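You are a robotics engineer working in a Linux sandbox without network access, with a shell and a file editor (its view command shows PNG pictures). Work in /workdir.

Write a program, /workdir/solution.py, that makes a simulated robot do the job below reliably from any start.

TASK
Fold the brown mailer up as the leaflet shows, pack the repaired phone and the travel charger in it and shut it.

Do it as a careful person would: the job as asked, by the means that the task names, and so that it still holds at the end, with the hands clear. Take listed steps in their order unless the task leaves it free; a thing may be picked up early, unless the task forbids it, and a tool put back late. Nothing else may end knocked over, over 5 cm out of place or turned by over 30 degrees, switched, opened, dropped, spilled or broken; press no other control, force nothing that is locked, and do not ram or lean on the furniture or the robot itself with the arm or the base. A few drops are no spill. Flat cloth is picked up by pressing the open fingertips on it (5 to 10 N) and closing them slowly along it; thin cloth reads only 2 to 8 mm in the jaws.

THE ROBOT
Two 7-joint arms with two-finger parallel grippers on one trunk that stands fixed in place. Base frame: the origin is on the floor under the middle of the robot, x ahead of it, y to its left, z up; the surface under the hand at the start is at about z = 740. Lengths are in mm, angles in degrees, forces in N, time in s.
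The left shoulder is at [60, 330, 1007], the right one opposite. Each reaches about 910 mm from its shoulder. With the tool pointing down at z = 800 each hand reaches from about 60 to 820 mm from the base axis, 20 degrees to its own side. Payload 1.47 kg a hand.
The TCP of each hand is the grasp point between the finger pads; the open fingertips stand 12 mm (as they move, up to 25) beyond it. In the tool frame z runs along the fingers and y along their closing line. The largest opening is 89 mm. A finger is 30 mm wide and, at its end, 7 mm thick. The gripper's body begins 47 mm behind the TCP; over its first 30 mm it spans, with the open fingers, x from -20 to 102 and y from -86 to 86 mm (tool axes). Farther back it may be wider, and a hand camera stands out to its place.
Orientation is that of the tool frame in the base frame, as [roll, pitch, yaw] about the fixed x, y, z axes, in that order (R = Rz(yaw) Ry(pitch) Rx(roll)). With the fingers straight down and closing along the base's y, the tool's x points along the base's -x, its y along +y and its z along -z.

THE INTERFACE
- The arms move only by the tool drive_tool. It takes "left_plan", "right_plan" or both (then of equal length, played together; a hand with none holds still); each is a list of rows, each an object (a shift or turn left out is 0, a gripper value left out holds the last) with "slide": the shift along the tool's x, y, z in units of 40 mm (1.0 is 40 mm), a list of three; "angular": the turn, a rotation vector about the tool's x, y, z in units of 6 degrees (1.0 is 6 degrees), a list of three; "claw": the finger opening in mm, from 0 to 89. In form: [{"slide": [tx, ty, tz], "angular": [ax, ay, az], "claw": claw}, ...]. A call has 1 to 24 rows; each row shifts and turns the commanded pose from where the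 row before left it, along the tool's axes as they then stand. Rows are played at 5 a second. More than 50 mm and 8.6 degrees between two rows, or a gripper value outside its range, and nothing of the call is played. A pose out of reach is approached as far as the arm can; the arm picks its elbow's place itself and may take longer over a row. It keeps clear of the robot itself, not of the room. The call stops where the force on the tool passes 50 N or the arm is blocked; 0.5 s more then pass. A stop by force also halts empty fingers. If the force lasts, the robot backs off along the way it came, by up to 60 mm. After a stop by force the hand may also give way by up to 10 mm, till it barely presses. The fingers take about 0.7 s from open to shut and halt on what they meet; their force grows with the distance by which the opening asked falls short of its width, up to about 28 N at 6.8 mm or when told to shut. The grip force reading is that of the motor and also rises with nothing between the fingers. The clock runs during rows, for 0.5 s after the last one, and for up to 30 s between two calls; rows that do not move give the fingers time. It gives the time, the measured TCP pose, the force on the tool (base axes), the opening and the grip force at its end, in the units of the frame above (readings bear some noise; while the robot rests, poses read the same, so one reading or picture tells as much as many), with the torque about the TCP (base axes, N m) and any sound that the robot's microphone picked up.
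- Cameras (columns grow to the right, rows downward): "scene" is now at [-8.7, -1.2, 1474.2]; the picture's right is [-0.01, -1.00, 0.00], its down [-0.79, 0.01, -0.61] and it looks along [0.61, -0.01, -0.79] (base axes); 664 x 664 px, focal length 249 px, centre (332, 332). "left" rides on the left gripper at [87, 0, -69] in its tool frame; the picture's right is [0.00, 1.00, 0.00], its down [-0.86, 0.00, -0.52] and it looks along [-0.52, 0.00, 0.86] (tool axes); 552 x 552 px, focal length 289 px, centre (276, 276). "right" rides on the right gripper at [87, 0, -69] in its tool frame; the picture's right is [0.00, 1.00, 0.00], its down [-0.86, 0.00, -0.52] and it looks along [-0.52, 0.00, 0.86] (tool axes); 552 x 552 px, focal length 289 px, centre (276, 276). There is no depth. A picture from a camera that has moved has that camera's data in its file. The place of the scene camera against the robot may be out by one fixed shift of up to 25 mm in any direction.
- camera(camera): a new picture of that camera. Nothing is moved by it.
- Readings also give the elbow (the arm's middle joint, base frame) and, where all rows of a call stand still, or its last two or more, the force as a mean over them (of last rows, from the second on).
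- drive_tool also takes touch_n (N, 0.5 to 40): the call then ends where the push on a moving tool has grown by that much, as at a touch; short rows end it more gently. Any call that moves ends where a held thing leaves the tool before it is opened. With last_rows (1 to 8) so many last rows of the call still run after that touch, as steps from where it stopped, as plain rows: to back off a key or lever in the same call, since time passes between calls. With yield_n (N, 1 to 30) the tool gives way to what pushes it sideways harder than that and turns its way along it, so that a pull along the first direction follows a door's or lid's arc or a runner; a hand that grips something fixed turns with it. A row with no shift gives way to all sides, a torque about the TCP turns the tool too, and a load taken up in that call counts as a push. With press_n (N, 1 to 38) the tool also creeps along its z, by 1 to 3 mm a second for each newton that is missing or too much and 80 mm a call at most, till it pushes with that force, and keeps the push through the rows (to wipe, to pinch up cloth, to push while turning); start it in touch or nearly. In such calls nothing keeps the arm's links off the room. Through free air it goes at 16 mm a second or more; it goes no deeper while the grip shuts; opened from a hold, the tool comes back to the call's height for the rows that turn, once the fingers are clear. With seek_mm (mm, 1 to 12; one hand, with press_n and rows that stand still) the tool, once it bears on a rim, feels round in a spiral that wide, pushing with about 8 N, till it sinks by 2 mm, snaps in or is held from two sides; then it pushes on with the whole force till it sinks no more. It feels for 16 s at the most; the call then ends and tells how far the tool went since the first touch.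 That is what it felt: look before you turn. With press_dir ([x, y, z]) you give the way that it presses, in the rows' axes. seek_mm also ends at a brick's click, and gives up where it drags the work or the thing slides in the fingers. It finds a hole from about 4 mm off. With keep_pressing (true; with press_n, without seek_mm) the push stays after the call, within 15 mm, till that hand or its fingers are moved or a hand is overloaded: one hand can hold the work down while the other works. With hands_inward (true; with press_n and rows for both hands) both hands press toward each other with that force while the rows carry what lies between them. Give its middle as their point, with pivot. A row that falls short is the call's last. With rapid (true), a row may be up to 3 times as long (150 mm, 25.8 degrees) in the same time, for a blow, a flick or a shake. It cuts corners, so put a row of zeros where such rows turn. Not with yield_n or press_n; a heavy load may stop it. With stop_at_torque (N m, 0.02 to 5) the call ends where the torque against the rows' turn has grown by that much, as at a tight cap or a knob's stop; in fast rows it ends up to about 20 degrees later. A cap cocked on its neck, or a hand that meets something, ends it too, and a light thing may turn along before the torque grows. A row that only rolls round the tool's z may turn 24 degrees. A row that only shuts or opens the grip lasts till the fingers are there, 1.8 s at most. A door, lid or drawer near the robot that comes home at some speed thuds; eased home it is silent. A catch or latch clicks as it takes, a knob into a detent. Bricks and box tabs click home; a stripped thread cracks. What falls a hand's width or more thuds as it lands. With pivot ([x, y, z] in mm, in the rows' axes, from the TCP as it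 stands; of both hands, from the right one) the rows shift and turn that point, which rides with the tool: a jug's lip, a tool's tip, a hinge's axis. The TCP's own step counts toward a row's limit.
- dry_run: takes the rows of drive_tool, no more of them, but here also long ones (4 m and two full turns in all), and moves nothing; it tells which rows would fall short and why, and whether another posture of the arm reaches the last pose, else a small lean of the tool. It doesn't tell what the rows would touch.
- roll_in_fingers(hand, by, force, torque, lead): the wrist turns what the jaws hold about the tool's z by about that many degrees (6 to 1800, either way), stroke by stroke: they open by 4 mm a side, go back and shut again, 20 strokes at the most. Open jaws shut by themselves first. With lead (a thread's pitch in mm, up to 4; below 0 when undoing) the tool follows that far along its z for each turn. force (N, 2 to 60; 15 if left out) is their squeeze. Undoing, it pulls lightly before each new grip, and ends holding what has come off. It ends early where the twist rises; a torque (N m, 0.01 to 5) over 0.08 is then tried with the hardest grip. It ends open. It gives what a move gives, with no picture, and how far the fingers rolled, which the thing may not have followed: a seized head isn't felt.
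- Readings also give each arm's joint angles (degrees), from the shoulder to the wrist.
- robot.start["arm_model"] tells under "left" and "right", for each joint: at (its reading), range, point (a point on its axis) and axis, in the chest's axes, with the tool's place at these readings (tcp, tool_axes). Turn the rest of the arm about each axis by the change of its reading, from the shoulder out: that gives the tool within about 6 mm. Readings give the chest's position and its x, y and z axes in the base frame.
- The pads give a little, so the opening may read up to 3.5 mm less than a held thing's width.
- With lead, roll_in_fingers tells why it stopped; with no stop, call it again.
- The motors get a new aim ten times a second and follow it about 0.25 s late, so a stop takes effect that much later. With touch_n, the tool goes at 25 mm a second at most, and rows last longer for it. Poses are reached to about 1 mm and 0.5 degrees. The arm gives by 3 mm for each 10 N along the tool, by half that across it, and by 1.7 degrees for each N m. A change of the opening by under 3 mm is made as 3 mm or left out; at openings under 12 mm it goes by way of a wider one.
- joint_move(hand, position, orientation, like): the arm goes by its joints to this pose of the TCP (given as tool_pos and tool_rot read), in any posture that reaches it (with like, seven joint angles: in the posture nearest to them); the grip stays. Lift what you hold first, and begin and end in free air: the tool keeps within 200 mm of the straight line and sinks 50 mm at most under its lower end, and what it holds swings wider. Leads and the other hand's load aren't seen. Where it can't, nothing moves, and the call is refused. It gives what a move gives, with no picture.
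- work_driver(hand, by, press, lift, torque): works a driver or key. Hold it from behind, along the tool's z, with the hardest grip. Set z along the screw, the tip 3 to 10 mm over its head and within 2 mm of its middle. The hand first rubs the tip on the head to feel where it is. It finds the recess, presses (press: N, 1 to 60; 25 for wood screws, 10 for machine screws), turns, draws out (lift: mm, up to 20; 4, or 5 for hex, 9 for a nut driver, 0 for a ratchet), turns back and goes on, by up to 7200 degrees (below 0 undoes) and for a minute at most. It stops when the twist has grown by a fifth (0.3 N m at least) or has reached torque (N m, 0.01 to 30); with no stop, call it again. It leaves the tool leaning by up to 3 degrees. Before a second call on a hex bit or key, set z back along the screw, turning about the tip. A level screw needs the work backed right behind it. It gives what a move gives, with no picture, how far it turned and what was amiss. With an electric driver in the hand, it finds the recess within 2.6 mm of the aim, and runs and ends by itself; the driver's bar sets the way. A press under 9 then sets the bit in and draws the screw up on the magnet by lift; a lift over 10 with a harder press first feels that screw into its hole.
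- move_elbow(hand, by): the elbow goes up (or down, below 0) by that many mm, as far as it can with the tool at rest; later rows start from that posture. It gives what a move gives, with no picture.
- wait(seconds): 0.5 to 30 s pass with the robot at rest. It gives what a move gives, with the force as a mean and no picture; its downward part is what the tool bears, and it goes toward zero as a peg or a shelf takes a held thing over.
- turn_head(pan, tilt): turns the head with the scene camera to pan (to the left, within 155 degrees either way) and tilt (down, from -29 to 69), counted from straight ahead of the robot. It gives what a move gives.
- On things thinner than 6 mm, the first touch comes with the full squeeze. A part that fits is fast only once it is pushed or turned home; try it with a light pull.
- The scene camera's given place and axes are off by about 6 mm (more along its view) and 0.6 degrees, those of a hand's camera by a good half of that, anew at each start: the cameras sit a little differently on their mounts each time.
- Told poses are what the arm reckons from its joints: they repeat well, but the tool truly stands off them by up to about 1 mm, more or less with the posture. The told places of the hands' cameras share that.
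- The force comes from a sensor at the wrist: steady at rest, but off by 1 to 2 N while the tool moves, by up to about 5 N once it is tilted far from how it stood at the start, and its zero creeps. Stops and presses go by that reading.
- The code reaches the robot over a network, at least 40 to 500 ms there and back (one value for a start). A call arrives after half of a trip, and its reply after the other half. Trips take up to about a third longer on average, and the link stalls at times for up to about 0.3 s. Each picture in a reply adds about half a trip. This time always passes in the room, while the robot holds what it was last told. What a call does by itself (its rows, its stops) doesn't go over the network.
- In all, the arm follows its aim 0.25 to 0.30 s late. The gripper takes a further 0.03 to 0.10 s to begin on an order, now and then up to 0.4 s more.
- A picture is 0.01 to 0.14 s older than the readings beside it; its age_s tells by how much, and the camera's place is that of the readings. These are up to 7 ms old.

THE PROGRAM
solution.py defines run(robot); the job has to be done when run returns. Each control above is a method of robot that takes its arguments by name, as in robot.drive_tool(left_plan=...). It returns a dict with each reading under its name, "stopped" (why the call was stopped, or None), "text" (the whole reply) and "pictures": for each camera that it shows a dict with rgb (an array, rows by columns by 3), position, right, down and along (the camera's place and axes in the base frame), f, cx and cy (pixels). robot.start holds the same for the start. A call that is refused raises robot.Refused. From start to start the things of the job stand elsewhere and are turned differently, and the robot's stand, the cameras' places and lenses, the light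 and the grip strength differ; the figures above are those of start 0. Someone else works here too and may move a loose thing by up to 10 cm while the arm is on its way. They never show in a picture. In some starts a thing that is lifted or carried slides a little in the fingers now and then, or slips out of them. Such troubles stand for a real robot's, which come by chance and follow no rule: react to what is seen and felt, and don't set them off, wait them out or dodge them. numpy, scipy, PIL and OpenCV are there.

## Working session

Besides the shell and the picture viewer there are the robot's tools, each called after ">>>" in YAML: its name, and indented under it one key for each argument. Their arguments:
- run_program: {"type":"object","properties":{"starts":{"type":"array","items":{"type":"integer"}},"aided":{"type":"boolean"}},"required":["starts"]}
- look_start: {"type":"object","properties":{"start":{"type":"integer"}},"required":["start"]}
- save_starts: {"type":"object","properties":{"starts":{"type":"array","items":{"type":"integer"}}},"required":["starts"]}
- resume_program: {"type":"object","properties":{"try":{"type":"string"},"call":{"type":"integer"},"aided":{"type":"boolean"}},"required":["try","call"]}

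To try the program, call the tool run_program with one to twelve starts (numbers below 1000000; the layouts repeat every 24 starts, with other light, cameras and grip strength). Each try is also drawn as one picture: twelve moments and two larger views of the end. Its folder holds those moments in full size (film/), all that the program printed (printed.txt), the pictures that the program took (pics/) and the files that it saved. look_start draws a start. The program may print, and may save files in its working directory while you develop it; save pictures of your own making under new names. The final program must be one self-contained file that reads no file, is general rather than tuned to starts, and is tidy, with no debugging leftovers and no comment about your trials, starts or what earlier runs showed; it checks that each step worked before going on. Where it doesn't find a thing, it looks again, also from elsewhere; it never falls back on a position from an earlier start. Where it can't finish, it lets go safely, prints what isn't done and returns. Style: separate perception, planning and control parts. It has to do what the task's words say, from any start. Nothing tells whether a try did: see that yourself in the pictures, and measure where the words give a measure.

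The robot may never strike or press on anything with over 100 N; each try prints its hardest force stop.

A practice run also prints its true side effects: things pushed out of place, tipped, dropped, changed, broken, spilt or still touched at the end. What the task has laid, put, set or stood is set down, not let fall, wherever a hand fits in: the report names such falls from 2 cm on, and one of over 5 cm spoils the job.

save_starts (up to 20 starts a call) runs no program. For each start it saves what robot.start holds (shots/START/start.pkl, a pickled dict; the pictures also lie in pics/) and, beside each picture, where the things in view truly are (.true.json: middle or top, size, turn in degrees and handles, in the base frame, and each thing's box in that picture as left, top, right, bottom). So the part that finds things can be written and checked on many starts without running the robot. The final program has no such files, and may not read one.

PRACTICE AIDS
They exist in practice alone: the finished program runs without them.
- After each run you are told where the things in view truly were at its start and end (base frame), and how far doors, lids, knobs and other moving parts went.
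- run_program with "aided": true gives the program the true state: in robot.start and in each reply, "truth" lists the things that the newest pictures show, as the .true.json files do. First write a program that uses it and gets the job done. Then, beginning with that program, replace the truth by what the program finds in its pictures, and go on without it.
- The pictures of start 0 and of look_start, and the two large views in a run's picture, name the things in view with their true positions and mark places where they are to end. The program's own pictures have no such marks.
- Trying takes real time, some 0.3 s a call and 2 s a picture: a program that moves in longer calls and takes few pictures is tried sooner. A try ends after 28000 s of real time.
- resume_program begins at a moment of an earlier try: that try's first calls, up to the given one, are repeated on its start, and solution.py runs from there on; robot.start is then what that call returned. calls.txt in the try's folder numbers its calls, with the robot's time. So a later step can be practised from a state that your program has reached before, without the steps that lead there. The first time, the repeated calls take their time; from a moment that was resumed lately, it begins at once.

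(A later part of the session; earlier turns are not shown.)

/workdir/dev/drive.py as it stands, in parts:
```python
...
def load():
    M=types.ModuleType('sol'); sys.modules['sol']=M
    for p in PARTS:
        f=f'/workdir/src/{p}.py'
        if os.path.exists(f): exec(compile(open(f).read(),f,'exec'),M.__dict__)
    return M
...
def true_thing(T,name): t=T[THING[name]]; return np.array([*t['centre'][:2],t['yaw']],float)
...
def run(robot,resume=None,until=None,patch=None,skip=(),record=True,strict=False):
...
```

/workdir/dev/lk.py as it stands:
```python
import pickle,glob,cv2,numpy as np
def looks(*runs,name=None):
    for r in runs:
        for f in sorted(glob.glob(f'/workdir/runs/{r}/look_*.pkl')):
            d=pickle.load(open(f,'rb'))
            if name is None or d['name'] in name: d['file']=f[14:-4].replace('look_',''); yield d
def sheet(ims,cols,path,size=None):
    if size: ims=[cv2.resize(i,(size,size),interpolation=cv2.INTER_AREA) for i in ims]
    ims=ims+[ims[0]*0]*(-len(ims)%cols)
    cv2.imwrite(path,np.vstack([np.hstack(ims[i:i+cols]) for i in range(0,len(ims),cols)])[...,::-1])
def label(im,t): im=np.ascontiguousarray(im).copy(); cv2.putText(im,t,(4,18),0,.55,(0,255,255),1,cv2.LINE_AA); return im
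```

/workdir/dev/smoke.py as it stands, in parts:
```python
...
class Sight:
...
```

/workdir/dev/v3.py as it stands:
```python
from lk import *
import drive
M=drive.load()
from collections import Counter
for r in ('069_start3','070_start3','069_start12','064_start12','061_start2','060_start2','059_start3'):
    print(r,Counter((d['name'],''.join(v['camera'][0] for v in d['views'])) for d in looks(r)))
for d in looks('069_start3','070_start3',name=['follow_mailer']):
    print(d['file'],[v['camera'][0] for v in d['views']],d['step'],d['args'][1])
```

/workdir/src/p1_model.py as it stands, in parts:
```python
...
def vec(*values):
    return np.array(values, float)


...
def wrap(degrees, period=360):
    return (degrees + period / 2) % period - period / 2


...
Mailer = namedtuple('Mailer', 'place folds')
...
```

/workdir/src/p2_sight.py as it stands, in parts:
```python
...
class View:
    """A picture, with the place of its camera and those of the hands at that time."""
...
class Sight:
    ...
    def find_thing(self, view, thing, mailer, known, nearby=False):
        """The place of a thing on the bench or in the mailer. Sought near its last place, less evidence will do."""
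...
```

View /workdir/dev/a.png

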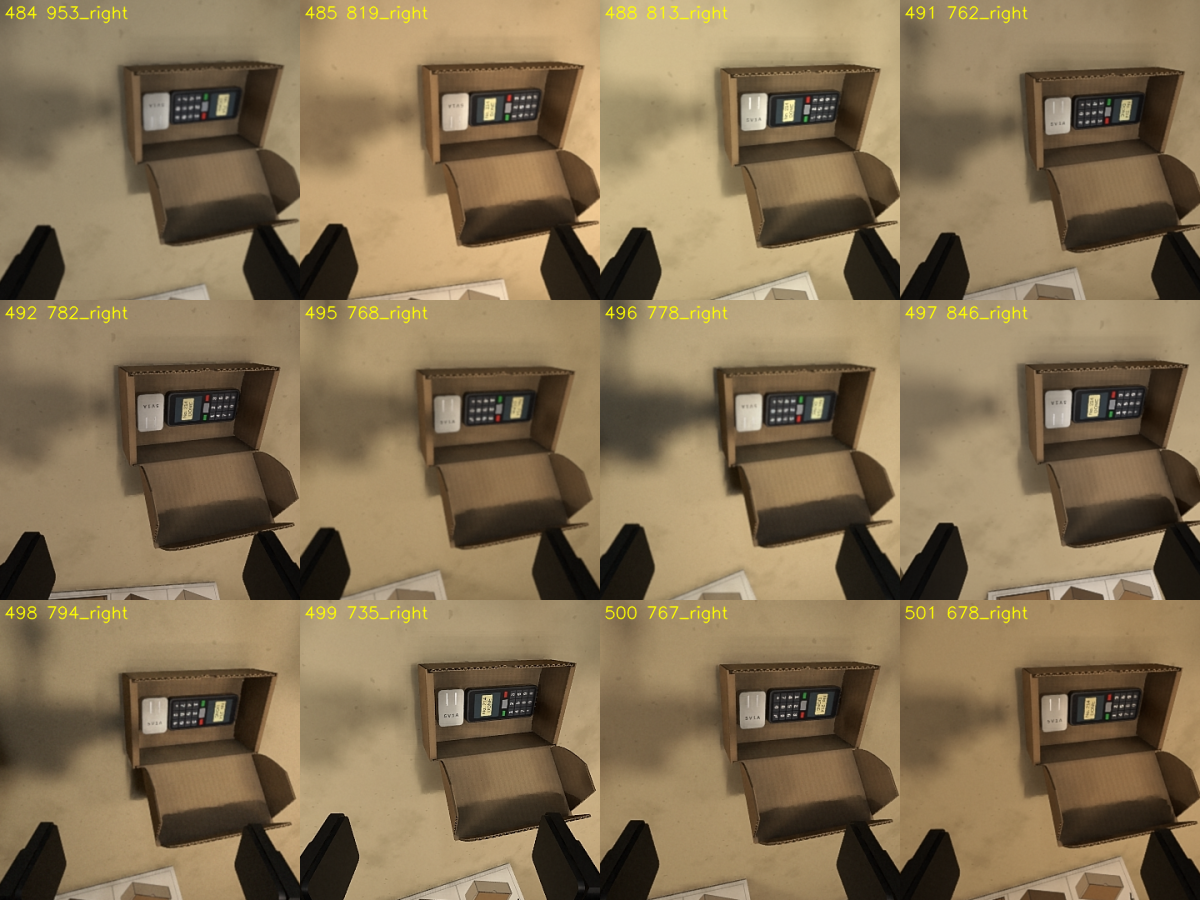

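View /workdir/dev/b.png

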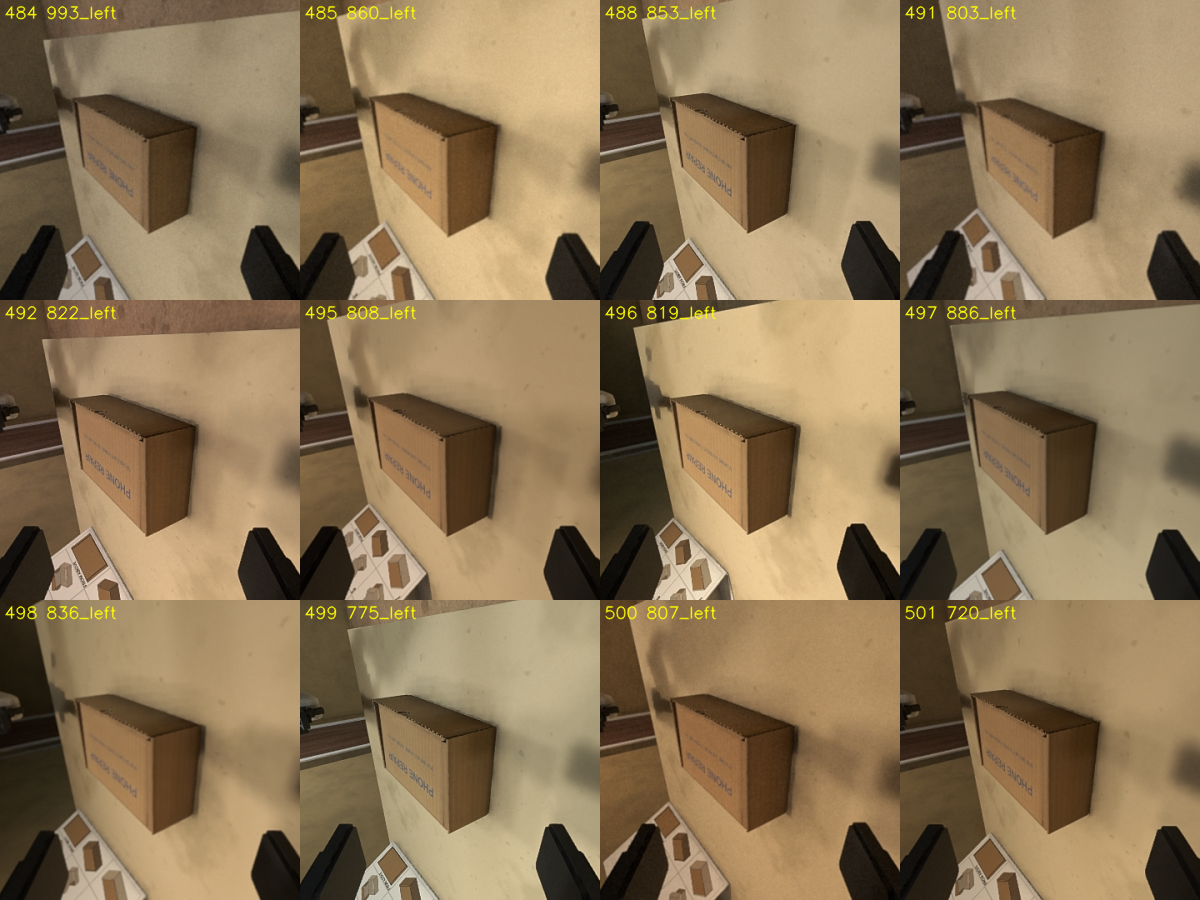

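```bash
cd /workdir/dev; cat > v5.py <<'E'
"""find_thing on the plain pictures of an unaided run."""
import drive,json,cv2,sys,glob,numpy as np
M=drive.load()
def view(f):
    d=json.load(open(f[:-4]+'.json')); d['rgb']=cv2.imread(f)[...,::-1]
    return M.View(f[:-4].split('_')[-1],d,{'x':(np.array([-999,0,0.]),np.eye(3),0)})
if __name__=='__main__':
    sp=M.spot
    def spot(*a): r=sp(*a); print('  score %.2f'%r[0],r[1],end=' '); return r
    M.spot=spot
    for f in sys.argv[1:]:
        print(f[-14:],end='')
        try: print(M.Sight().find_thing(view(f),M.PHONE,M.Mailer(M.vec(466,-8,-92),{}),{}))
        except M.Trouble as e: print(e)
E
P=../runs/081_start484/pics; python v5.py $P/{798_scene,824_scene,830_right,840_scene,846_right,856_scene,862_right,888_scene,894_right,904_scene,910_right}.png
python - <<'E'
import cv2,numpy as np
P='/workdir/runs/081_start484/pics/'
sc=lambda f: cv2.resize(cv2.imread(P+f)[200:400,280:480],(400,400),interpolation=cv2.INTER_CUBIC)
h=lambda f: cv2.resize(cv2.imread(P+f),(400,400),interpolation=cv2.INTER_AREA)
cv2.imwrite('a.png',np.vstack([np.hstack([sc(f'{n}_scene.png') for n in(824,856,904)]),np.hstack([h(f'{n}_right.png') for n in(830,862,910)])]))
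E
```

```text
/798_scene.png  score 0.86 [ 685.  -243.    22.5] [ 682.7 -241.    26.7]
/824_scene.png  score 0.86 [ 685.  -243.    22.5] [ 682.6 -241.    26.7]
/830_right.png  score 0.78 [ 667.  -237.    22.5] [ 668.7 -240.1   26.9]
/840_scene.png  score 0.86 [ 685.  -243.    22.5] [ 682.6 -241.1   26.7]
/846_right.png  score 0.78 [ 667.  -237.    22.5] [ 668.6 -240.6   27. ]
/856_scene.png  score 0.86 [ 685.  -243.    22.5] [ 682.7 -241.1   26.7]
/862_right.png  score 0.78 [ 667.  -237.    22.5] [ 668.6 -240.2   26.9]
/888_scene.png  score 0.86 [ 685.  -243.    22.5] [ 682.7 -241.1   26.7]
/894_right.png  score 0.78 [ 667.  -237.    22.5] [ 668.5 -240.8   26.9]
/904_scene.png  score 0.86 [ 685.  -243.    22.5] [ 682.6 -241.2   26.7]
/910_right.png  score 0.78 [ 667.  -237.    22.5] [ 668.5 -240.3   27. ]
```

View /workdir/dev/a.png

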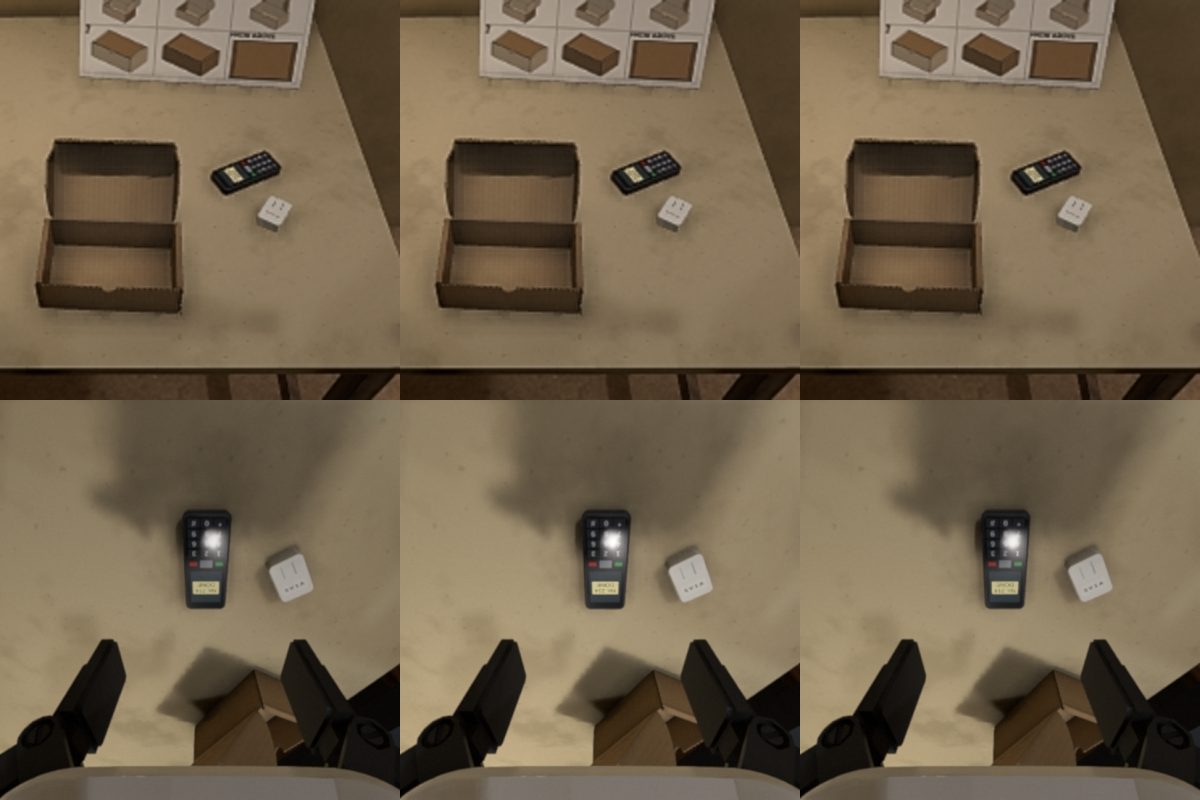

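```bash
cd /workdir/dev; cat > v9.py <<'E'
from v5 import *
np.set_printoptions(precision=1,suppress=True)
rng=np.random.default_rng(0); m=M.Mailer(M.vec(466,-8,-92),{})
for n in(830,846,862,894,910):
    v=view(f'../runs/081_start484/pics/{n}_right.png'); out=[]
    for k in range(12):
        near=M.vec(669,-240,27)+np.r_[rng.uniform(-1.5,1.5,2),0]
        out.append(M.Sight().find_thing(v,M.PHONE,m,{M.PHONE:near},True))
    out=np.array(out); fl=abs(out[:,2]-27)>90
    print(n,'flipped',fl.sum(),'of 12; spread',out[:,:2].min(0),out[:,:2].max(0),M.wrap(out[:,2]-27,180).min().round(1),M.wrap(out[:,2]-27,180).max().round(1))
E
python v9.py
cat > v10.py <<'E'
from v4 import *
import collections
c=collections.Counter()
for d in looks('07[3-9]_*','080_*',name=('find_thing',)):
    v=d['views'][0]
    if d['args'][0][1]=='phone' and d['result'] is not None and 'repaired phone' in v['truth']:
        c[v['camera']=='scene',bool(abs(M.wrap(d['result'][2]-drive.true_thing(v['truth'],'phone')[2]))>90)]+=1
print('(overview, flipped):',dict(c))
E
python v10.py
```

```text
830 flipped 6 of 12; spread [ 668.7 -244. ] [ 670.7 -240.1] -0.1 -0.1
846 flipped 7 of 12; spread [ 668.6 -244.5] [ 670.6 -240.6] -0.1 0.0
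862 flipped 5 of 12; spread [ 668.5 -244.2] [ 670.6 -240.2] -0.1 0.0
894 flipped 5 of 12; spread [ 668.5 -244.6] [ 670.5 -240.7] -0.1 -0.1
910 flipped 0 of 12; spread [ 668.5 -240.3] [ 668.5 -240.3] 0.0 0.1
(overview, flipped): {(True, False): 421, (False, False): 264, (False, True): 7}
```

```bash
cd /workdir; ls; ls keep; cmp solution.py keep/v3.py && echo same; grep -n "def find_thing" -A90 src/p2_sight.py
```

```text
dev
keep
pics
runs
shots
solution.py
src
start0
v1.py
v2.py
v3.py
same
407:    def find_thing(self, view, thing, mailer, known, nearby=False):
408-        """The place of a thing on the bench or in the mailer. Sought near its last place, less evidence will do."""
409-        views, shape, template = [self.corrected(view)], BlockShape(thing, mailer), block_template(thing)
410-        near, height = known.get(thing), thing.size[2] * (0.5 if shape.dark else 1)
411-        region = near[:2, None] + (-130, 130) if nearby else WORK_AREA
412-        score, place = spot(views[0], template, height, region, 3, np.arange(0, 360, 7.5),
413-                            partial(doubt_at, thing, known))
414-        guesses = [(place, 0.45)] * (score > (0.68 if shape.dark else 0.8))
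415-        if nearby:
416-            in_shadow = template._replace(steps=[{WARMTH: -0.1}])
417-            tint, _ = spot(views[0], in_shadow, height, near[:2, None] + (-6, 6), 3, near[2:])
418-            guesses.append((near, 0.55 if shape.dark or tint > 0.88 else 0.71))
419-        for guess, needed in guesses:
420-            state = slide(views, shape, np.r_[guess, CARD * in_tray(mailer, guess)], 8, 9)
421-            state = fit(views, shape, state, vec(5, 5, 5, 0.01))
422-            if clarity(views, shape, state) > needed:
423-                yaw = near[2] + wrap(state[2] - near[2], 360 if shape.dark else 180) if nearby else state[2]
424-                return vec(*state[:2], yaw)
425-        raise Trouble(f'the {thing.name} is not to be seen')
426-
427-    def held_thing(self, view, thing, mailer, place, height):
428-        """Where a thing that should hang at a place and height really is; that place if the view does not tell."""
429-        views, shape = [self.corrected(view)], BlockShape(thing, mailer, hanging=True)
430-        along, reach = heading(place[2] + 90 - 90 * thing.held_across), thing.size[1 - thing.held_across] / 3
431-        best = 0.6, place
432-        for sag in (0, 3, 6):
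433-            guesses = [np.r_[place + along * shift, height - sag] for shift in span(-reach, reach, 2)]
434-            state = max(guesses, key=lambda guess: clarity(views, shape, guess, slack=3))
435-            state = fit(views, shape, state, vec(4, 4, 2, 1), scales=(4, 3, 2, 2, 1.4, 1))
436-            best = max(best, (clarity(views, shape, state) - 0.02 * sag, state[:3]), key=lambda option: option[0])
437-        return best[1]
438-
439-    def bench_edge(self, view):
440-        """How far ahead the bench begins: its top is bright against the dark below it."""
441-        xs, ys = np.arange(190, 420, 2.0), np.arange(-400, 450, 5.0)
442-        lightness = self.corrected(view).colours(bench_grid(xs, ys, 0))[..., LIGHTNESS]
443-        return xs[2 + np.clip(lightness[4:] - lightness[:-4], -0.8, 0.8).mean(1).argmax()]
444-
445-    def clutter(self, view):
446-        """Points of the bench's plane at which something shows a sharp edge, as shadows do not."""
447-        view, grid = self.corrected(view), bench_grid(np.arange(200, 860, 3.0), np.arange(-540, 540, 3.0), 0)
448-        slopes = sample(view.slopes, view.project(grid))[..., LIGHTNESS::2]
449-        sharp = cv2.blur((np.linalg.norm(slopes, axis=-1) > 0.1).astype(np.float32), (3, 3)) > 0.3
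450-        return grid[::2, ::2][sharp[::2, ::2], :2]
```

```bash
cd /workdir; cat dev/v9.py; cat dev/ed.py; wc -l src/*.py solution.py
```

```text
from v5 import *
np.set_printoptions(precision=1,suppress=True)
rng=np.random.default_rng(0); m=M.Mailer(M.vec(466,-8,-92),{})
for n in(830,846,862,894,910):
    v=view(f'../runs/081_start484/pics/{n}_right.png'); out=[]
    for k in range(12):
        near=M.vec(669,-240,27)+np.r_[rng.uniform(-1.5,1.5,2),0]
        out.append(M.Sight().find_thing(v,M.PHONE,m,{M.PHONE:near},True))
    out=np.array(out); fl=abs(out[:,2]-27)>90
    print(n,'flipped',fl.sum(),'of 12; spread',out[:,:2].min(0),out[:,:2].max(0),M.wrap(out[:,2]-27,180).min().round(1),M.wrap(out[:,2]-27,180).max().round(1))
"""Small helper for exact replacements in the sources."""
class Ed:
    def __init__(s,p): s.p=p if p[0]=='/' else '/workdir/'+(f'src/{p}.py' if p[0]=='p' else p); s.t=open(s.p).read()
    def __call__(s,a,b,n=1):
        assert s.t.count(a)==n,(a,s.t.count(a)); s.t=s.t.replace(a,b); open(s.p,'w').write(s.t); return s
    def between(s,a,b,new):
        i=s.t.index(a); j=s.t.index(b,i); return s(s.t[i:j],new)
   275 src/p1_model.py
   450 src/p2_sight.py
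   310 src/p3_plan.py
   250 src/p4_control.py
   648 src/p5_job.py
  1937 solution.py
  3870 total
```

```bash
cd /workdir; cat src/p1_model.py
```

```text
"""Folds the brown mailer as its leaflet shows, packs the phone and the charger, and shuts it.

Lengths are in mm, angles in degrees, forces in N. The mailer's frame has its origin on the bench
under the middle of the base, y toward the lid and x toward the right side wall.
"""
import re
from collections import namedtuple
from contextlib import contextmanager, suppress
from copy import copy
from functools import partial
from itertools import cycle, islice, permutations, product

import cv2
import numpy as np
from scipy.spatial.transform import Rotation


class Trouble(Exception):
    """Something did not go as planned; the step may be tried again."""


# ======================================================================== geometry

def vec(*values):
    return np.array(values, float)


def unit(v):
    return v / np.linalg.norm(v, axis=-1, keepdims=True)


def rot(axis, degrees):
    axis = np.eye(3)['xyz'.index(axis)] if isinstance(axis, str) else unit(vec(*axis))
    cross = np.array([[0, -axis[2], axis[1]], [axis[2], 0, -axis[0]], [-axis[1], axis[0], 0]])
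    angle = np.radians(degrees)
    return np.eye(3) + np.sin(angle) * cross + (1 - np.cos(angle)) * cross @ cross


def turn_between(a, b):
    """The rotation vector, in degrees about the axes a, that leads to the axes b."""
    return np.degrees(Rotation.from_matrix(a.T @ b).as_rotvec())


def heading(degrees):
    return rot('z', degrees)[:, 0]


def wrap(degrees, period=360):
    return (degrees + period / 2) % period - period / 2


def ramp(x, xs, ys):
    return float(np.interp(x, xs, ys))


def span(first, last, step):
    """Evenly spaced values from first to last, both included, at most step apart."""
    return np.linspace(first, last, int(np.ceil(abs(last - first) / step)) + 1)


def rectangle(x0, x1, y0, y1):
    return [(x0, y0), (x1, y0), (x1, y1), (x0, y1)]


def within(points, outline, margin=0):
    """Which points lie in a convex outline, or less than the margin outside it."""
    corners = np.array(outline, float)
    sides = unit(np.roll(corners, -1, 0) - corners)
    offsets = points[..., None, :2] - corners
    left = sides[:, 0] * offsets[..., 1] - sides[:, 1] * offsets[..., 0]
    return (left >= -margin).all(-1) | (left <= margin).all(-1)


BENCH = 740.0
UP = vec(0, 0, 1)


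class Frame:
    """A place (x, y, yaw) on the bench. A flipped frame mirrors x, so that one plan serves both hands."""

    def __init__(self, place, flipped=False):
        sign = -1 if flipped else 1
        self.origin = vec(place[0], place[1], BENCH)
        self.axes = rot('z', place[2]) @ np.diag([sign, 1, 1])
        self.jaws = np.diag([1, sign, 1])

    def point_out(self, point):
        return self.origin + point @ self.axes.T

    def point_in(self, point):
        return (point - self.origin) @ self.axes

    def pose_out(self, point, axes):
        return self.point_out(point), self.axes @ axes @ self.jaws

    def pose_in(self, point, axes):
        return self.point_in(point), self.axes.T @ axes @ self.jaws


WORLD = Frame((0, 0, 0))


# ======================================================================== models

CARD = 2.7
SIDES = {'right': 1, 'left': -1}
Panel = namedtuple('Panel', 'parent hinge axis outline')


def mailer_panels():
    """The panels of the flat blank, each with the crease that joins it to its parent."""
    panels = {
        'base': Panel(None, None, None, rectangle(-98.3, 98.3, -56.5, 56.5)),
        'front': Panel('base', (0, -56.5), (-1, 0), rectangle(-95, 95, -117, -56.5)),
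        'back': Panel('base', (0, 56.5), (1, 0), rectangle(-95, 95, 56.5, 117.4)),
        'lid': Panel('back', (0, 117.4), (1, 0), rectangle(-87, 87, 117.4, 227.2)),
        'tuck': Panel('lid', (0, 227.2), (1, 0), [(-82, 227.2), (82, 227.2), (82, 263), (75, 277), (60, 282),
                                                  (-60, 282), (-75, 277), (-82, 263)]),
    }
    ear = [(95, 59.5), (147, 59.5), (147, 99.5), (124, 113.4), (95, 114.8)]
    for side, sign in SIDES.items():
        for name, parent, outline in (
                ('front ear', 'front', [(x, -y) for x, y in ear]),
                ('back ear', 'back', ear),
                ('outer', 'base', rectangle(98.3, 159.3, -58, 58)),
                ('top', f'{side} outer', rectangle(159.3, 166.1, -54, 54)),
                ('inner', f'{side} top', [(166.1, -54), (226.8, -51.3), (226.8, 51.3), (166.1, 54)]),
                ('wing', 'lid', [(87, 120), (105, 126), (126, 144), (138.5, 168), (138.5, 202.5), (87, 220)])):
            outline = [(sign * x, y) for x, y in outline]
            panels[f'{side} {name}'] = Panel(parent, (outline[0][0], 0), (0, -sign), outline)
    return panels


PANELS = mailer_panels()


def panel_poses(folds):
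    """Each panel's middle plane in the mailer's frame, for the given fold angles."""
    poses = {'base': (np.eye(3), UP * CARD / 2)}
    for name, panel in PANELS.items():
        if panel.parent:
            axes, origin = poses[panel.parent]
            turn, hinge = rot((*panel.axis, 0), folds.get(name, 0)), vec(*panel.hinge, 0)
            poses[name] = axes @ turn, origin + axes @ (hinge - turn @ hinge)
    return poses


# The mailer's state: its place (x, y, yaw) and the angles of its folds.
Mailer = namedtuple('Mailer', 'place folds')

# A thing to pack: its size, the axis by which it is held in the mailer, and its seat (x, y, yaw) there.
Thing = namedtuple('Thing', 'name size held_across seat')
PHONE = Thing('phone', (49, 114, 16), 0, (-22.5, -1, 90))
CHARGER = Thing('charger', (38, 52, 20), 1, (59, -1, 0))
STICKER = rectangle(-15.2, 15.2, 17.4, 34.2)


def distances_to(thing, place, points):
    """How far points lie outside a thing's outline."""
    offsets = np.abs((points - place[:2]) @ rot('z', place[2])[:2, :2]) - np.array(thing.size[:2]) / 2
    return np.linalg.norm(np.maximum(offsets, 0), axis=-1)


def outline_of(thing, place):
    half = np.array(thing.size[:2]) / 2
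    grid = np.stack(np.meshgrid(span(-half[0], half[0], 8), span(-half[1], half[1], 8)), -1).reshape(-1, 2)
    return place[:2] + grid @ rot('z', place[2])[:2, :2].T


WIDE = 89  # the largest opening of the fingers


def finger_reach(width):
    """How far the fingertips stand beyond the TCP; they swing on 55 mm links."""
    return np.sqrt(55 ** 2 - (width / 2 - 9) ** 2) - 29.7


def shut_fingers():
    """Points on the surface of the shut fingers, from the middle of their tips, in tool axes."""
    profile = [(0, 0), (6.5, 0), (7, -11), (13, -11), (13, -43)]
    rim = np.vstack([np.linspace(a, b, 14) for a, b in zip(profile, profile[1:])])
    return np.array([(x, sign * y, z) for x in span(-15, 15, 4) for sign in (1, -1) for y, z in rim])


SHUT_FINGERS = shut_fingers()


def damped_step(jacobian, error):
    step = jacobian.T @ np.linalg.solve(jacobian @ jacobian.T + 0.002 * np.eye(len(error)), error)
    return np.degrees(step) / max(1, 2 * np.abs(step).max())


class Arm:
    """The kinematics of one arm, from the robot's own description of it."""

    def __init__(self, start, name):
        model, chest = start['arm_model'][name], np.array(start['chest position'])
        self.outward = -SIDES[name]
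        self.home = np.array(model['at'])
        self.low, self.high = np.array(model['range']).T
        self.points, self.axes = np.array(model['point']) + chest, unit(np.array(model['axis']))
        self.tool = np.array(model['tcp']) + chest, np.array(model['tool_axes']).T
        self.shoulder = self.points[0]

    def forward(self, joints):
        """The TCP, the tool's axes, and each joint's point and axis."""
        turn, shift, points, axes = np.eye(3), np.zeros(3), [], []
        for point, axis, angle in zip(self.points, self.axes, joints - self.home):
            points.append(turn @ point + shift)
            axes.append(turn @ axis)
            step = rot(axis, angle)
            shift, turn = shift + turn @ (point - step @ point), turn @ step
        return turn @ self.tool[0] + shift, turn @ self.tool[1], np.array(points), np.array(axes)

    def solve(self, pose, joints, swing):
        """Joints near the given ones for a pose, with the elbow swung outward by that angle; or None."""
        for _ in range(40):
            tcp, tool_axes, points, axes = self.forward(joints)
            line = points[5] - points[0]
            normal = rot(line, -self.outward * swing) @ unit(np.cross(line, UP))
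            error = np.r_[(pose[0] - tcp) / 200, Rotation.from_matrix(pose[1] @ tool_axes.T).as_rotvec(),
                          (points[0] - points[3]) @ normal / 300]
            if np.linalg.norm(error) < 5e-3:
                return joints
            elbow = np.r_[np.cross(axes[:3], points[3] - points[:3]) @ normal / 300, np.zeros(4)]
            jacobian = np.r_[np.cross(axes, tcp - points).T / 200, axes.T, [elbow]]
            joints = joints + damped_step(jacobian, error)
        return None

    def follow(self, poses, swing):
        """The joints for each of the poses in turn, or None if one is out of reach."""
        point, axes = poses[0]
        wrist = point - 200 * axes[:, 2] - self.shoulder
        twist = 75 * np.sign(swing)
        joints = vec(-self.outward * np.degrees(np.arctan2(wrist[1], wrist[0])) - twist, 6 + swing, twist,
                     132, -swing, 57, 0)
        _, now, _, joint_axes = self.forward(joints)
        joints[6] = (np.degrees(np.arctan2(axes[:, 0] @ now[:, 1], axes[:, 0] @ now[:, 0]))
                     * np.sign(joint_axes[6] @ now[:, 2]))
        path = []
        for pose in poses:
            joints = self.solve(pose, joints, swing)
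            if joints is None:
                return None
            path.append(joints)
        path = np.array(path)
        return path - 360 * np.round((path.max(0) + path.min(0) - self.low - self.high) / 720)

    def passage(self, joints, goal):
        """Postures between two, such that the tool neither sinks, tilts nor swings sideways on the way."""
        count = int(np.abs((goal - joints) / (30, 30, 30, 30, 40, 40, 80)).max()) + 1
        stops, weights = np.linspace(joints, goal, count + 1), vec(0.0001, 0.005, 0.005, 1, 1, 1)
        ends = [np.r_[tcp, axes[:, 2]] for tcp, axes, _, _ in map(self.forward, (joints, goal))]
        line = np.linspace(*ends, count + 1)
        for _, i in product(range(10), range(1, count)):
            stops[i] = (stops[i - 1] + stops[i + 1]) / 2
            for _ in range(2):
                tcp, tool_axes, points, axes = self.forward(stops[i])
                jacobian = np.c_[np.cross(axes, tcp - points), np.cross(axes, tool_axes[:, 2])] * weights
                step = damped_step(jacobian.T, (line[i] - np.r_[tcp, tool_axes[:, 2]]) * weights)
                stops[i] = np.clip(stops[i] + step, self.low + 4, self.high - 4)
        return stops[1:-1]

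    def postures(self, poses, swings):
        """(cost, first joints) for the postures that follow all the poses, the most comfortable first."""
        found = []
        for swing in swings:
            path = self.follow(poses, swing)
            margin = -1 if path is None else np.minimum(path - self.low, self.high - path).min()
            if margin > 0:
                cost = 4 * max(0, 32 - margin) + 0.4 * abs(swing - 20) + 2 * max(0, 26 - path[:, 5].min())
                found.append((cost, path[0]))
        return sorted(found, key=lambda posture: posture[0])
```

```bash
cd /workdir; sed -n 1,406p src/p2_sight.py
```

```text
# ======================================================================== perception
# Things are found by fitting their edges to the pictures. Colours are logarithms of lightness and warmth.

LIGHTNESS, WARMTH = 0, 1
FOLDS = [name for name, panel in PANELS.items() if panel.parent]

# Sample points on edges, each with the edge's direction and the outward normals of the two faces that meet there.
Edges = namedtuple('Edges', 'points directions faces sides')

# Points on an outline with their normals, and the kinds of step in colour between that gap inside and outside of it.
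Template = namedtuple('Template', 'points normals gap steps')


def sample(image, pixels):
    if not pixels.size:
        return np.zeros((*pixels.shape[:-1], image.shape[-1]))
    flat = pixels.reshape(-1, pixels.shape[-2], 2).astype(np.float32)
    values = cv2.remap(image, flat, None, cv2.INTER_LINEAR, borderMode=cv2.BORDER_REPLICATE)
    return values.reshape(*pixels.shape[:-1], -1)


def hand_spheres(tcp, axes, width, own):
    """Middles and radii of balls that cover a hand; its own camera sees the fingers only."""
    balls = [(x, sign * (width / 2 + 6 + bulge), z, 9 + bulge) for sign in (1, -1) for x in (-8, 8)
             for z, bulge in ((finger_reach(width) - 5, 0), (0, 0), (-12, 2), (-26, 6))]
    if not own:
        balls += [(0, sign * width / 2, -50, 30) for sign in (1, -1)] + [(87, 0, -72, 27), (60, 0, -105, 24)]
        balls += [(0, 0, z, 48) for z in span(-85, -260, 25)]
    balls = np.array(balls)
    return np.c_[tcp + balls[:, :3] @ axes.T, balls[:, 3]]


class View:
    """A picture, with the place of its camera and those of the hands at that time."""

    def __init__(self, camera, picture, hands):
        self.camera = camera
        self.eye = np.array(picture['position'], float)
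        self.axes = np.array([picture[axis] for axis in ('right', 'down', 'along')], float).T
        self.focal, self.centre = picture['f'], vec(picture['cx'], picture['cy']) - 0.5
        self.balls = np.vstack([hand_spheres(*hand, own=name == camera) for name, hand in hands.items()])
        colour = np.log(np.asarray(picture['rgb'], np.float32) + 12)
        self.image = np.dstack([colour.mean(-1), colour[..., 0] - colour[..., 2]])
        smooth = cv2.GaussianBlur(self.image, (0, 0), 0.6)
        self.slopes = np.dstack([cv2.Sobel(smooth, -1, 1, 0), cv2.Sobel(smooth, -1, 0, 1)]) / 8

    def corrected(self, error):
        """The view with its camera shifted and turned, both in its own axes."""
        view = copy(self)
        view.eye = self.eye + self.axes @ error[:3]
        view.axes = self.axes @ Rotation.from_rotvec(np.radians(error[3:])).as_matrix()
        return view

    def project(self, points):
        local = (points - self.eye) @ self.axes
        return self.centre + self.focal * local[..., :2] / np.maximum(local[..., 2:], 1)

    def colours(self, points):
        return sample(self.image, self.project(points))

    def shows(self, points):
        """Which points lie in the picture and behind no hand."""
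        pixels, rays = self.project(points), points - self.eye
        inside = (np.abs(pixels - self.centre) < self.centre * (0.97, 0.9)).all(-1)
        balls, length = self.balls[:, :3] - self.eye, np.linalg.norm(rays, axis=-1, keepdims=True)
        along = np.clip(rays / length @ balls.T, 0, length)
        miss = (balls ** 2).sum(-1) - 2 * along * (rays / length @ balls.T) + along ** 2
        return inside & (miss > self.balls[:, 3] ** 2).all(-1)

    def trace(self, edges):
        """For each edge point its pixel, the normal there, and how many pixels a millimetre of the edge spans."""
        pixels = self.project(edges.points)
        step = self.project(edges.points + edges.directions) - pixels
        length = np.linalg.norm(step, axis=-1) + 1e-9
        return pixels, step[:, ::-1] * (1, -1) / length[:, None], length

    def across(self, pixels, normals):
        """How steeply the colours change at pixels, along their normals."""
        slopes = sample(self.slopes, pixels)
        return slopes[..., :2] * normals[..., :1] + slopes[..., 2:] * normals[..., 1:]

    def profiles(self, pixels, normals, offsets):
        return self.across(pixels[:, None] + offsets[:, None] * normals[:, None], normals[:, None])


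def edginess(contrast):
    return contrast ** 2 / (contrast ** 2 + 0.035 ** 2)


def rim_of(outline, spacing, trim=0):
    """Points along a convex outline, with their directions and outward normals."""
    corners = np.c_[outline, np.zeros(len(outline))]
    rim = []
    for a, b in zip(corners, np.roll(corners, -1, 0)):
        direction = unit(b - a)
        normal = np.cross(direction, UP)
        stops = span(trim, np.linalg.norm(b - a) - trim, spacing)
        rim += [(a + direction * stop, direction, normal * np.sign(normal @ (a - corners.mean(0))))
                for stop in (stops[1:] + stops[:-1]) / 2]
    return np.array(rim).transpose(1, 0, 2)


def on_blank(points, margin=0):
    return np.any([within(points, panel.outline, margin) for panel in PANELS.values()], 0)


def panel_rim(name):
    """A panel's rim and, for each point of it, the number of the fold that runs there, or -1 at a cut edge."""
    points, directions, normals = rim_of(PANELS[name].outline, 5)
    folds = np.full(len(points), -1)
    for other, panel in PANELS.items():
        if name == panel.parent or other == PANELS[name].parent:
            folds[within(points + normals, panel.outline)] = FOLDS.index(other if name == panel.parent else name)
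    return points, directions, normals, folds


RIMS = {name: panel_rim(name) for name in PANELS}


def placed_panels(state):
    frame = Frame(state[:3])
    return {name: (frame.axes @ axes, frame.point_out(origin))
            for name, (axes, origin) in panel_poses(dict(zip(FOLDS, state[3:]))).items()}


def mailer_edges(state):
    """Both edges of every cut and crease, for a state: the mailer's place and then its fold angles."""
    parts = []
    for name, (axes, origin) in placed_panels(state).items():
        points, directions, normals, folds = RIMS[name]
        mitre = np.tan(np.radians(np.clip(state[3 + folds], -90, 90)) / 2) * (folds >= 0)
        for face in (UP, -UP):
            local = points + (face - face[2] * mitre[:, None] * normals) * CARD / 2
            parts.append((origin + local @ axes.T, directions @ axes.T, np.tile(axes @ face, (len(points), 1)),
                          normals @ axes.T * (folds < 0)[:, None]))
    return Edges(*map(np.vstack, zip(*parts)))


def hidden_by_mailer(state, eye, points):
    hidden = np.zeros(len(points), bool)
    for name, (axes, origin) in placed_panels(state).items():
        local, start = (points - origin) @ axes, (eye - origin) @ axes
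        behind = np.flatnonzero(local[:, 2] * np.sign(start[2]) < -0.6 * CARD)
        crossing = start + (local[behind] - start) * (start[2] / (start[2] - local[behind, 2:]))
        hidden[behind] |= within(crossing, PANELS[name].outline, 0.7)
    return hidden


class MailerShape:
    """The mailer as something to fit; a flat crease shows no edge."""
    edges = staticmethod(mailer_edges)
    folds = np.concatenate([np.tile(rim[3], 2) for rim in RIMS.values()])

    def visible(self, state, edges, eye):
        to_eye = eye - edges.points
        facing = ((edges.faces * to_eye).sum(1) > 0) | ((edges.sides * to_eye).sum(1) > 0)
        sharp = (self.folds < 0) | (np.abs(state[3 + self.folds]) > 28)
        return facing & sharp & ~hidden_by_mailer(state, eye, edges.points)

    def contrast(self, across):
        return np.linalg.norm(across, axis=-1)


class BlockShape:
    """A thing that lies flat, partly hidden by the mailer; its state is its place and height.

    The phone shows its dark silhouette and its sticker; the charger its top and, while it hangs, its foot.
    """

    def __init__(self, thing, mailer, hanging=False):
        self.dark, self.hanging, self.mailer = thing is PHONE, hanging, state_of(mailer)
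        half, height = np.array(thing.size) / 2 - 0.5 * self.dark, thing.size[2]
        points, directions, sides = rim_of(rectangle(-half[0], half[0], -half[1], half[1]), 2, trim=7)
        ups = np.tile(UP, (len(points), 1))
        parts = [(points + ups * 1.5, directions, -ups, sides), (points + ups * (height - 1), directions, ups, sides)]
        if self.dark:
            points, directions, sides = rim_of(STICKER, 1, trim=2)
            parts.append((points + UP * height, -directions, np.tile(UP, (len(points), 1)), 0 * sides))
        self.own_edges = Edges(*map(np.vstack, zip(*parts)))

    def edges(self, state):
        frame = Frame(state)
        points, *others = (part @ frame.axes.T for part in self.own_edges)
        return Edges(frame.origin + points + UP * state[3], *others)

    def visible(self, state, edges, eye):
        top, near = edges.faces[:, 2] > 0, (edges.sides * (eye - edges.points)).sum(1) > 0
        shown = top != near if self.dark else top | (near & self.hanging)
        return shown & ~hidden_by_mailer(self.mailer, eye, edges.points)

    def contrast(self, across):
        return 0.5 * np.maximum(-across[..., LIGHTNESS], 0) if self.dark else np.linalg.norm(across, axis=-1)


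def seen_edges(view, shape, state):
    edges = shape.edges(state)
    chosen = np.flatnonzero(shape.visible(state, edges, view.eye))
    chosen = chosen[view.shows(edges.points[chosen])]
    return chosen, Edges(*(part[chosen] for part in edges))


def support(view, shape, state, slack):
    """The trace of a shape's edges in a view, and for each point of it how much of an edge the picture shows."""
    pixels, normals, length = view.trace(seen_edges(view, shape, state)[1])
    contrast = shape.contrast(view.profiles(pixels, normals, span(-slack, slack, 1)))
    return pixels, normals, length, edginess(contrast.max(1))


def clarity(views, shape, state, slack=0):
    """The part of a shape's edges that the pictures bear out."""
    _, _, length, shown = map(np.concatenate, zip(*(support(view, shape, state, slack) for view in views)))
    return length @ shown / (length.sum() + 10)


def merit(views, state, slack=0):
    """How much speaks for a state of the mailer. Edges that fall on one another in a picture count once."""
    total = 0
    for view in views:
        pixels, normals, length, shown = support(view, MailerShape(), state, slack)
        x, y = (pixels - pixels[:, None]).transpose(2, 0, 1)
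        across, along = x * normals[:, :1] + y * normals[:, 1:], x * normals[:, 1:] - y * normals[:, :1]
        overlap = (np.exp(-0.5 * across ** 2) * (np.abs(along) < 2.5 * length[:, None])).sum(1)
        total += length / overlap @ (shown - 0.4)
    return total


def fit(views, shape, state, spread, errors=None, scales=(3, 2, 2, 1.4, 1.4, 1, 1, 1)):
    """Draws a shape's edges onto the nearest ones in the pictures, as far as the spread of its state allows.

    With errors (camera: spread), the corrections of those cameras are fitted too and follow the state.
    """
    errors, count = errors or {}, len(state)
    start = np.r_[state, np.zeros(6 * len(errors))]
    values, spread = start.copy(), np.concatenate([spread, *errors.values()])

    def corrected(view, values):
        if view.camera not in errors:
            return view
        return view.corrected(values[count + 6 * list(errors).index(view.camera):][:6])

    for scale in scales:
        nudged = values + 0.01 * np.eye(len(values))
        points = [shape.edges(other[:count]).points for other in nudged[:count]]
        points += [shape.edges(values[:count]).points] * (len(values) - count)
        matrix, gradient = np.diag(spread ** -2.0), (start - values) / spread ** 2
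        for view in views:
            chosen, edges = seen_edges(corrected(view, values), shape, values[:count])
            if not len(chosen):
                continue
            pixels, normals, length = corrected(view, values).trace(edges)
            slopes = np.array([((corrected(view, other).project(moved[chosen]) - pixels) * normals).sum(1) / 0.01
                               for other, moved in zip(nudged, points)])
            offsets = span(-3 * scale, 3 * scale, 0.34)
            contrast = shape.contrast(view.profiles(pixels, normals, offsets))
            peak = (contrast[:, 1:-1] > contrast[:, :-2]) & (contrast[:, 1:-1] >= contrast[:, 2:])
            pull = peak * edginess(contrast[:, 1:-1]) * np.exp(-0.5 * (offsets[1:-1] / scale) ** 2)
            weight = np.minimum(length, 1) * pull.sum(1) / (pull.sum(1) + 0.25) / (3 * scale) ** 2
            matrix += (slopes * weight) @ slopes.T
            gradient += slopes @ (weight * (pull @ offsets[1:-1]) / (pull.sum(1) + 1e-9))
        values = values + 1.3 * np.linalg.solve(matrix, gradient)
    return values


def slide(views, shape, state, reach, turn):
    """The best place for a rigid shape within a reach and a turn of its present one."""
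    offsets = np.stack(np.meshgrid(*[span(-reach, reach, 2 + reach / 60)] * 2, [0]), -1).reshape(-1, 1, 3)
    origin, best = vec(*state[:2], 0), (-np.inf, state)
    seen = [Edges(*(part[::1 + reach // 60] for part in seen_edges(view, shape, state)[1])) for view in views]
    for yaw in span(-turn, turn, 1.5 + turn / 30):
        scores = 0
        for view, edges in zip(views, seen):
            spin = rot('z', yaw).T
            edges = edges._replace(points=origin + (edges.points - origin) @ spin, directions=edges.directions @ spin)
            _, normals, length = view.trace(edges)
            across = view.across(view.project(edges.points + offsets), normals)
            scores = scores + edginess(shape.contrast(across)) @ length
        if scores.max() > best[0]:
            best = scores.max(), np.r_[state[:3] + offsets[scores.argmax(), 0] + (0, 0, yaw), state[3:]]
    return best[1]


def swing(views, state, name):
    """The state with one fold at the angle that fits best."""
    options = np.tile(state, (90, 1))
    options[:, 3 + FOLDS.index(name)] = np.linspace(*((-65, 98) if name == 'lid' else (-4, 125)), 90)
    return max(options, key=lambda option: merit(views, option, slack=1))


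def bench_grid(xs, ys, height):
    return np.stack(np.broadcast_arrays(xs[:, None], ys, BENCH + height), -1)


def spot(view, template, height, region, step, yaws, doubt=lambda points: 0):
    """Where in a region an outline at that height best shows its step of colour: (score up to 1, place)."""
    pad = int(np.linalg.norm(template.points, axis=1).max() / step) + 2
    xs, ys = (np.arange(low - pad * step, high + pad * step, step) for low, high in region)
    grid = bench_grid(xs, ys, height)
    shown = view.shows(grid[::2, ::2]).repeat(2, 0).repeat(2, 1)[:len(xs), :len(ys)]
    steps = []
    for angle in np.arange(0, 360, 15):
        across = heading(angle) * template.gap
        change = cv2.GaussianBlur(view.colours(grid - across) - view.colours(grid + across), (0, 0), 2.5 / step)
        kinds = [np.min([change[..., k] / size for k, size in kind.items()], 0) for kind in template.steps]
        steps.append(np.tanh(1.5 * np.max(kinds, 0)) * shown)
    best, doubts = (-1, None), doubt(grid[pad:-pad, pad:-pad, :2])
    for yaw in yaws:
        points, normals = template.points @ rot('z', yaw).T, template.normals @ rot('z', yaw).T
        facings = np.round(np.degrees(np.arctan2(normals[:, 1], normals[:, 0])) / 15).astype(int) % len(steps)
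        scores = sum(steps[facing][i:i + len(xs) - 2 * pad, j:j + len(ys) - 2 * pad]
                     for facing, (i, j) in zip(facings, pad + np.round(points[:, :2] / step).astype(int)))
        scores = scores / len(points) - doubts
        i, j = np.unravel_index(scores.argmax(), scores.shape)
        if scores[i, j] > best[0]:
            best = scores[i, j], vec(xs[i + pad], ys[j + pad], yaw)
    return float(best[0]), best[1]


def blank_template():
    points, _, normals = np.concatenate([rim_of(panel.outline, 12) for panel in PANELS.values()], 1)
    outer = ~on_blank(points + 7 * normals)
    return Template(points[outer] - MIDDLE, normals[outer], 6, [{LIGHTNESS: -0.16, WARMTH: 0.12}])


def block_template(thing):
    """The charger is pale against the bench, and bright beside the phone; that is dark, with a pale sticker."""
    half = np.array(thing.size) / 2
    points, _, normals = rim_of(rectangle(-half[0], half[0], -half[1], half[1]), 7, trim=4)
    if thing is CHARGER:
        return Template(points, normals, 5, [{LIGHTNESS: 0.12, WARMTH: -0.1}, {LIGHTNESS: 1.8}])
    sticker, _, outward = rim_of(STICKER * vec(0.85, 1), 3, trim=2)
    return Template(np.r_[points + 4 * normals, sticker], np.r_[normals, -outward], 7, [{LIGHTNESS: -0.8}])


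def doubt_at(thing, known, points):
    """What speaks against a thing at each point: it is far from its last place, or the phone's face is there."""
    last = known[thing][:2] if thing in known else np.mean(WORK_AREA, 1)
    on_phone = thing is CHARGER and distances_to(PHONE, known[PHONE], points) < 10
    return np.minimum(np.linalg.norm(points - last, axis=-1) / 5000, 0.1) + 0.1 * on_phone


WORK_AREA = (250, 860), (-480, 520)
CAMERA_SPREAD = {'scene': vec(15, 15, 15, 0.6, 0.6, 0.6), 'left': vec(3, 3, 5, 0.4, 0.4, 0.4),
                 'right': vec(3, 3, 5, 0.4, 0.4, 0.4)}
FLAT = np.zeros(len(FOLDS))
RIGID = np.r_[10, 10, 4, FLAT + 0.01]
SAG = np.r_[10, 10, 4, [{'front': 8, 'back': 8, 'lid': 6}.get(name, 3) for name in FOLDS]]


def state_of(mailer):
    return np.r_[mailer.place, [mailer.folds.get(name, 0) for name in FOLDS]]


class Sight:
    """Finds things in views, with what has been learnt about the errors of the cameras."""

    def __init__(self):
        self.errors = {camera: np.zeros(6) for camera in CAMERA_SPREAD}

    def corrected(self, view):
        return view.corrected(self.errors[view.camera])

    def find_blank(self, view):
        view = self.corrected(view)
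        score, place = spot(view, blank_template(), CARD, WORK_AREA, 4, np.arange(-180, 180, 2.5))
        if score < 0.25:
            raise Trouble('the flat mailer is not to be seen')
        return Mailer(fit([view], MailerShape(), np.r_[place_around(place[:2], place[2]), FLAT], RIGID)[:3], {})

    def calibrate(self, overview, close_views, blank):
        """Learns the cameras' errors from views of the flat blank, and gives the blank's true place."""
        shape = MailerShape()
        state = slide([self.corrected(view) for view in close_views], shape, state_of(blank), 45, 3)
        shift = np.r_[state[:2] - blank.place[:2], 0] @ overview.axes
        errors = {**self.errors, 'scene': self.errors['scene'] + np.r_[shift, 0, 0, 0]}
        views = [view.corrected(errors[view.camera]) for view in (overview, *close_views)]
        values = fit(views, shape, state, RIGID, CAMERA_SPREAD, (5, 4, 3, 3, 2, 2, 2, 1.4, 1.4, 1.4, 1, 1, 1, 1))
        state, changes = values[:len(state)], dict(zip(CAMERA_SPREAD, values[len(state):].reshape(-1, 6)))
        if min(clarity([view.corrected(changes[view.camera])], shape, state) for view in views) < 0.35:
            raise Trouble('the views of the flat mailer do not agree')
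        self.errors = {camera: errors[camera] + changes[camera] for camera in errors}
        return Mailer(state[:3], {})

    def follow_mailer(self, views, mailer, expected):
        """The mailer near its last state, or farther off if two views show it.

        The expected folds may lie at any angle, and likely at that one.
        """
        views, shape = [self.corrected(view) for view in views], MailerShape()
        guesses = [mailer._replace(folds={**mailer.folds, **expected})] + [mailer] * bool(expected)
        for reach, turn in ((16, 4), (70, 26), (160, 40))[:1 + len(views)]:
            states = []
            for guess in guesses:
                state = slide(views, shape, state_of(guess), reach, turn)
                states.append(fit(views, shape, state, SAG))
                if expected:
                    state[:3] = states[-1][:3]
                    for name in expected:
                        state = swing(views, state, name)
                    states.append(fit(views, shape, state, SAG))
            merits = [merit(views, state) for state in states]
            merits[0] *= 1.05
            state = states[np.argmax(merits)]
            if clarity(views, shape, state) > 0.55:
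                return Mailer(state[:3], {**mailer.folds, **{name: state[3 + FOLDS.index(name)] for name in expected}})
        raise Trouble('the mailer is not to be seen as it was expected')
```

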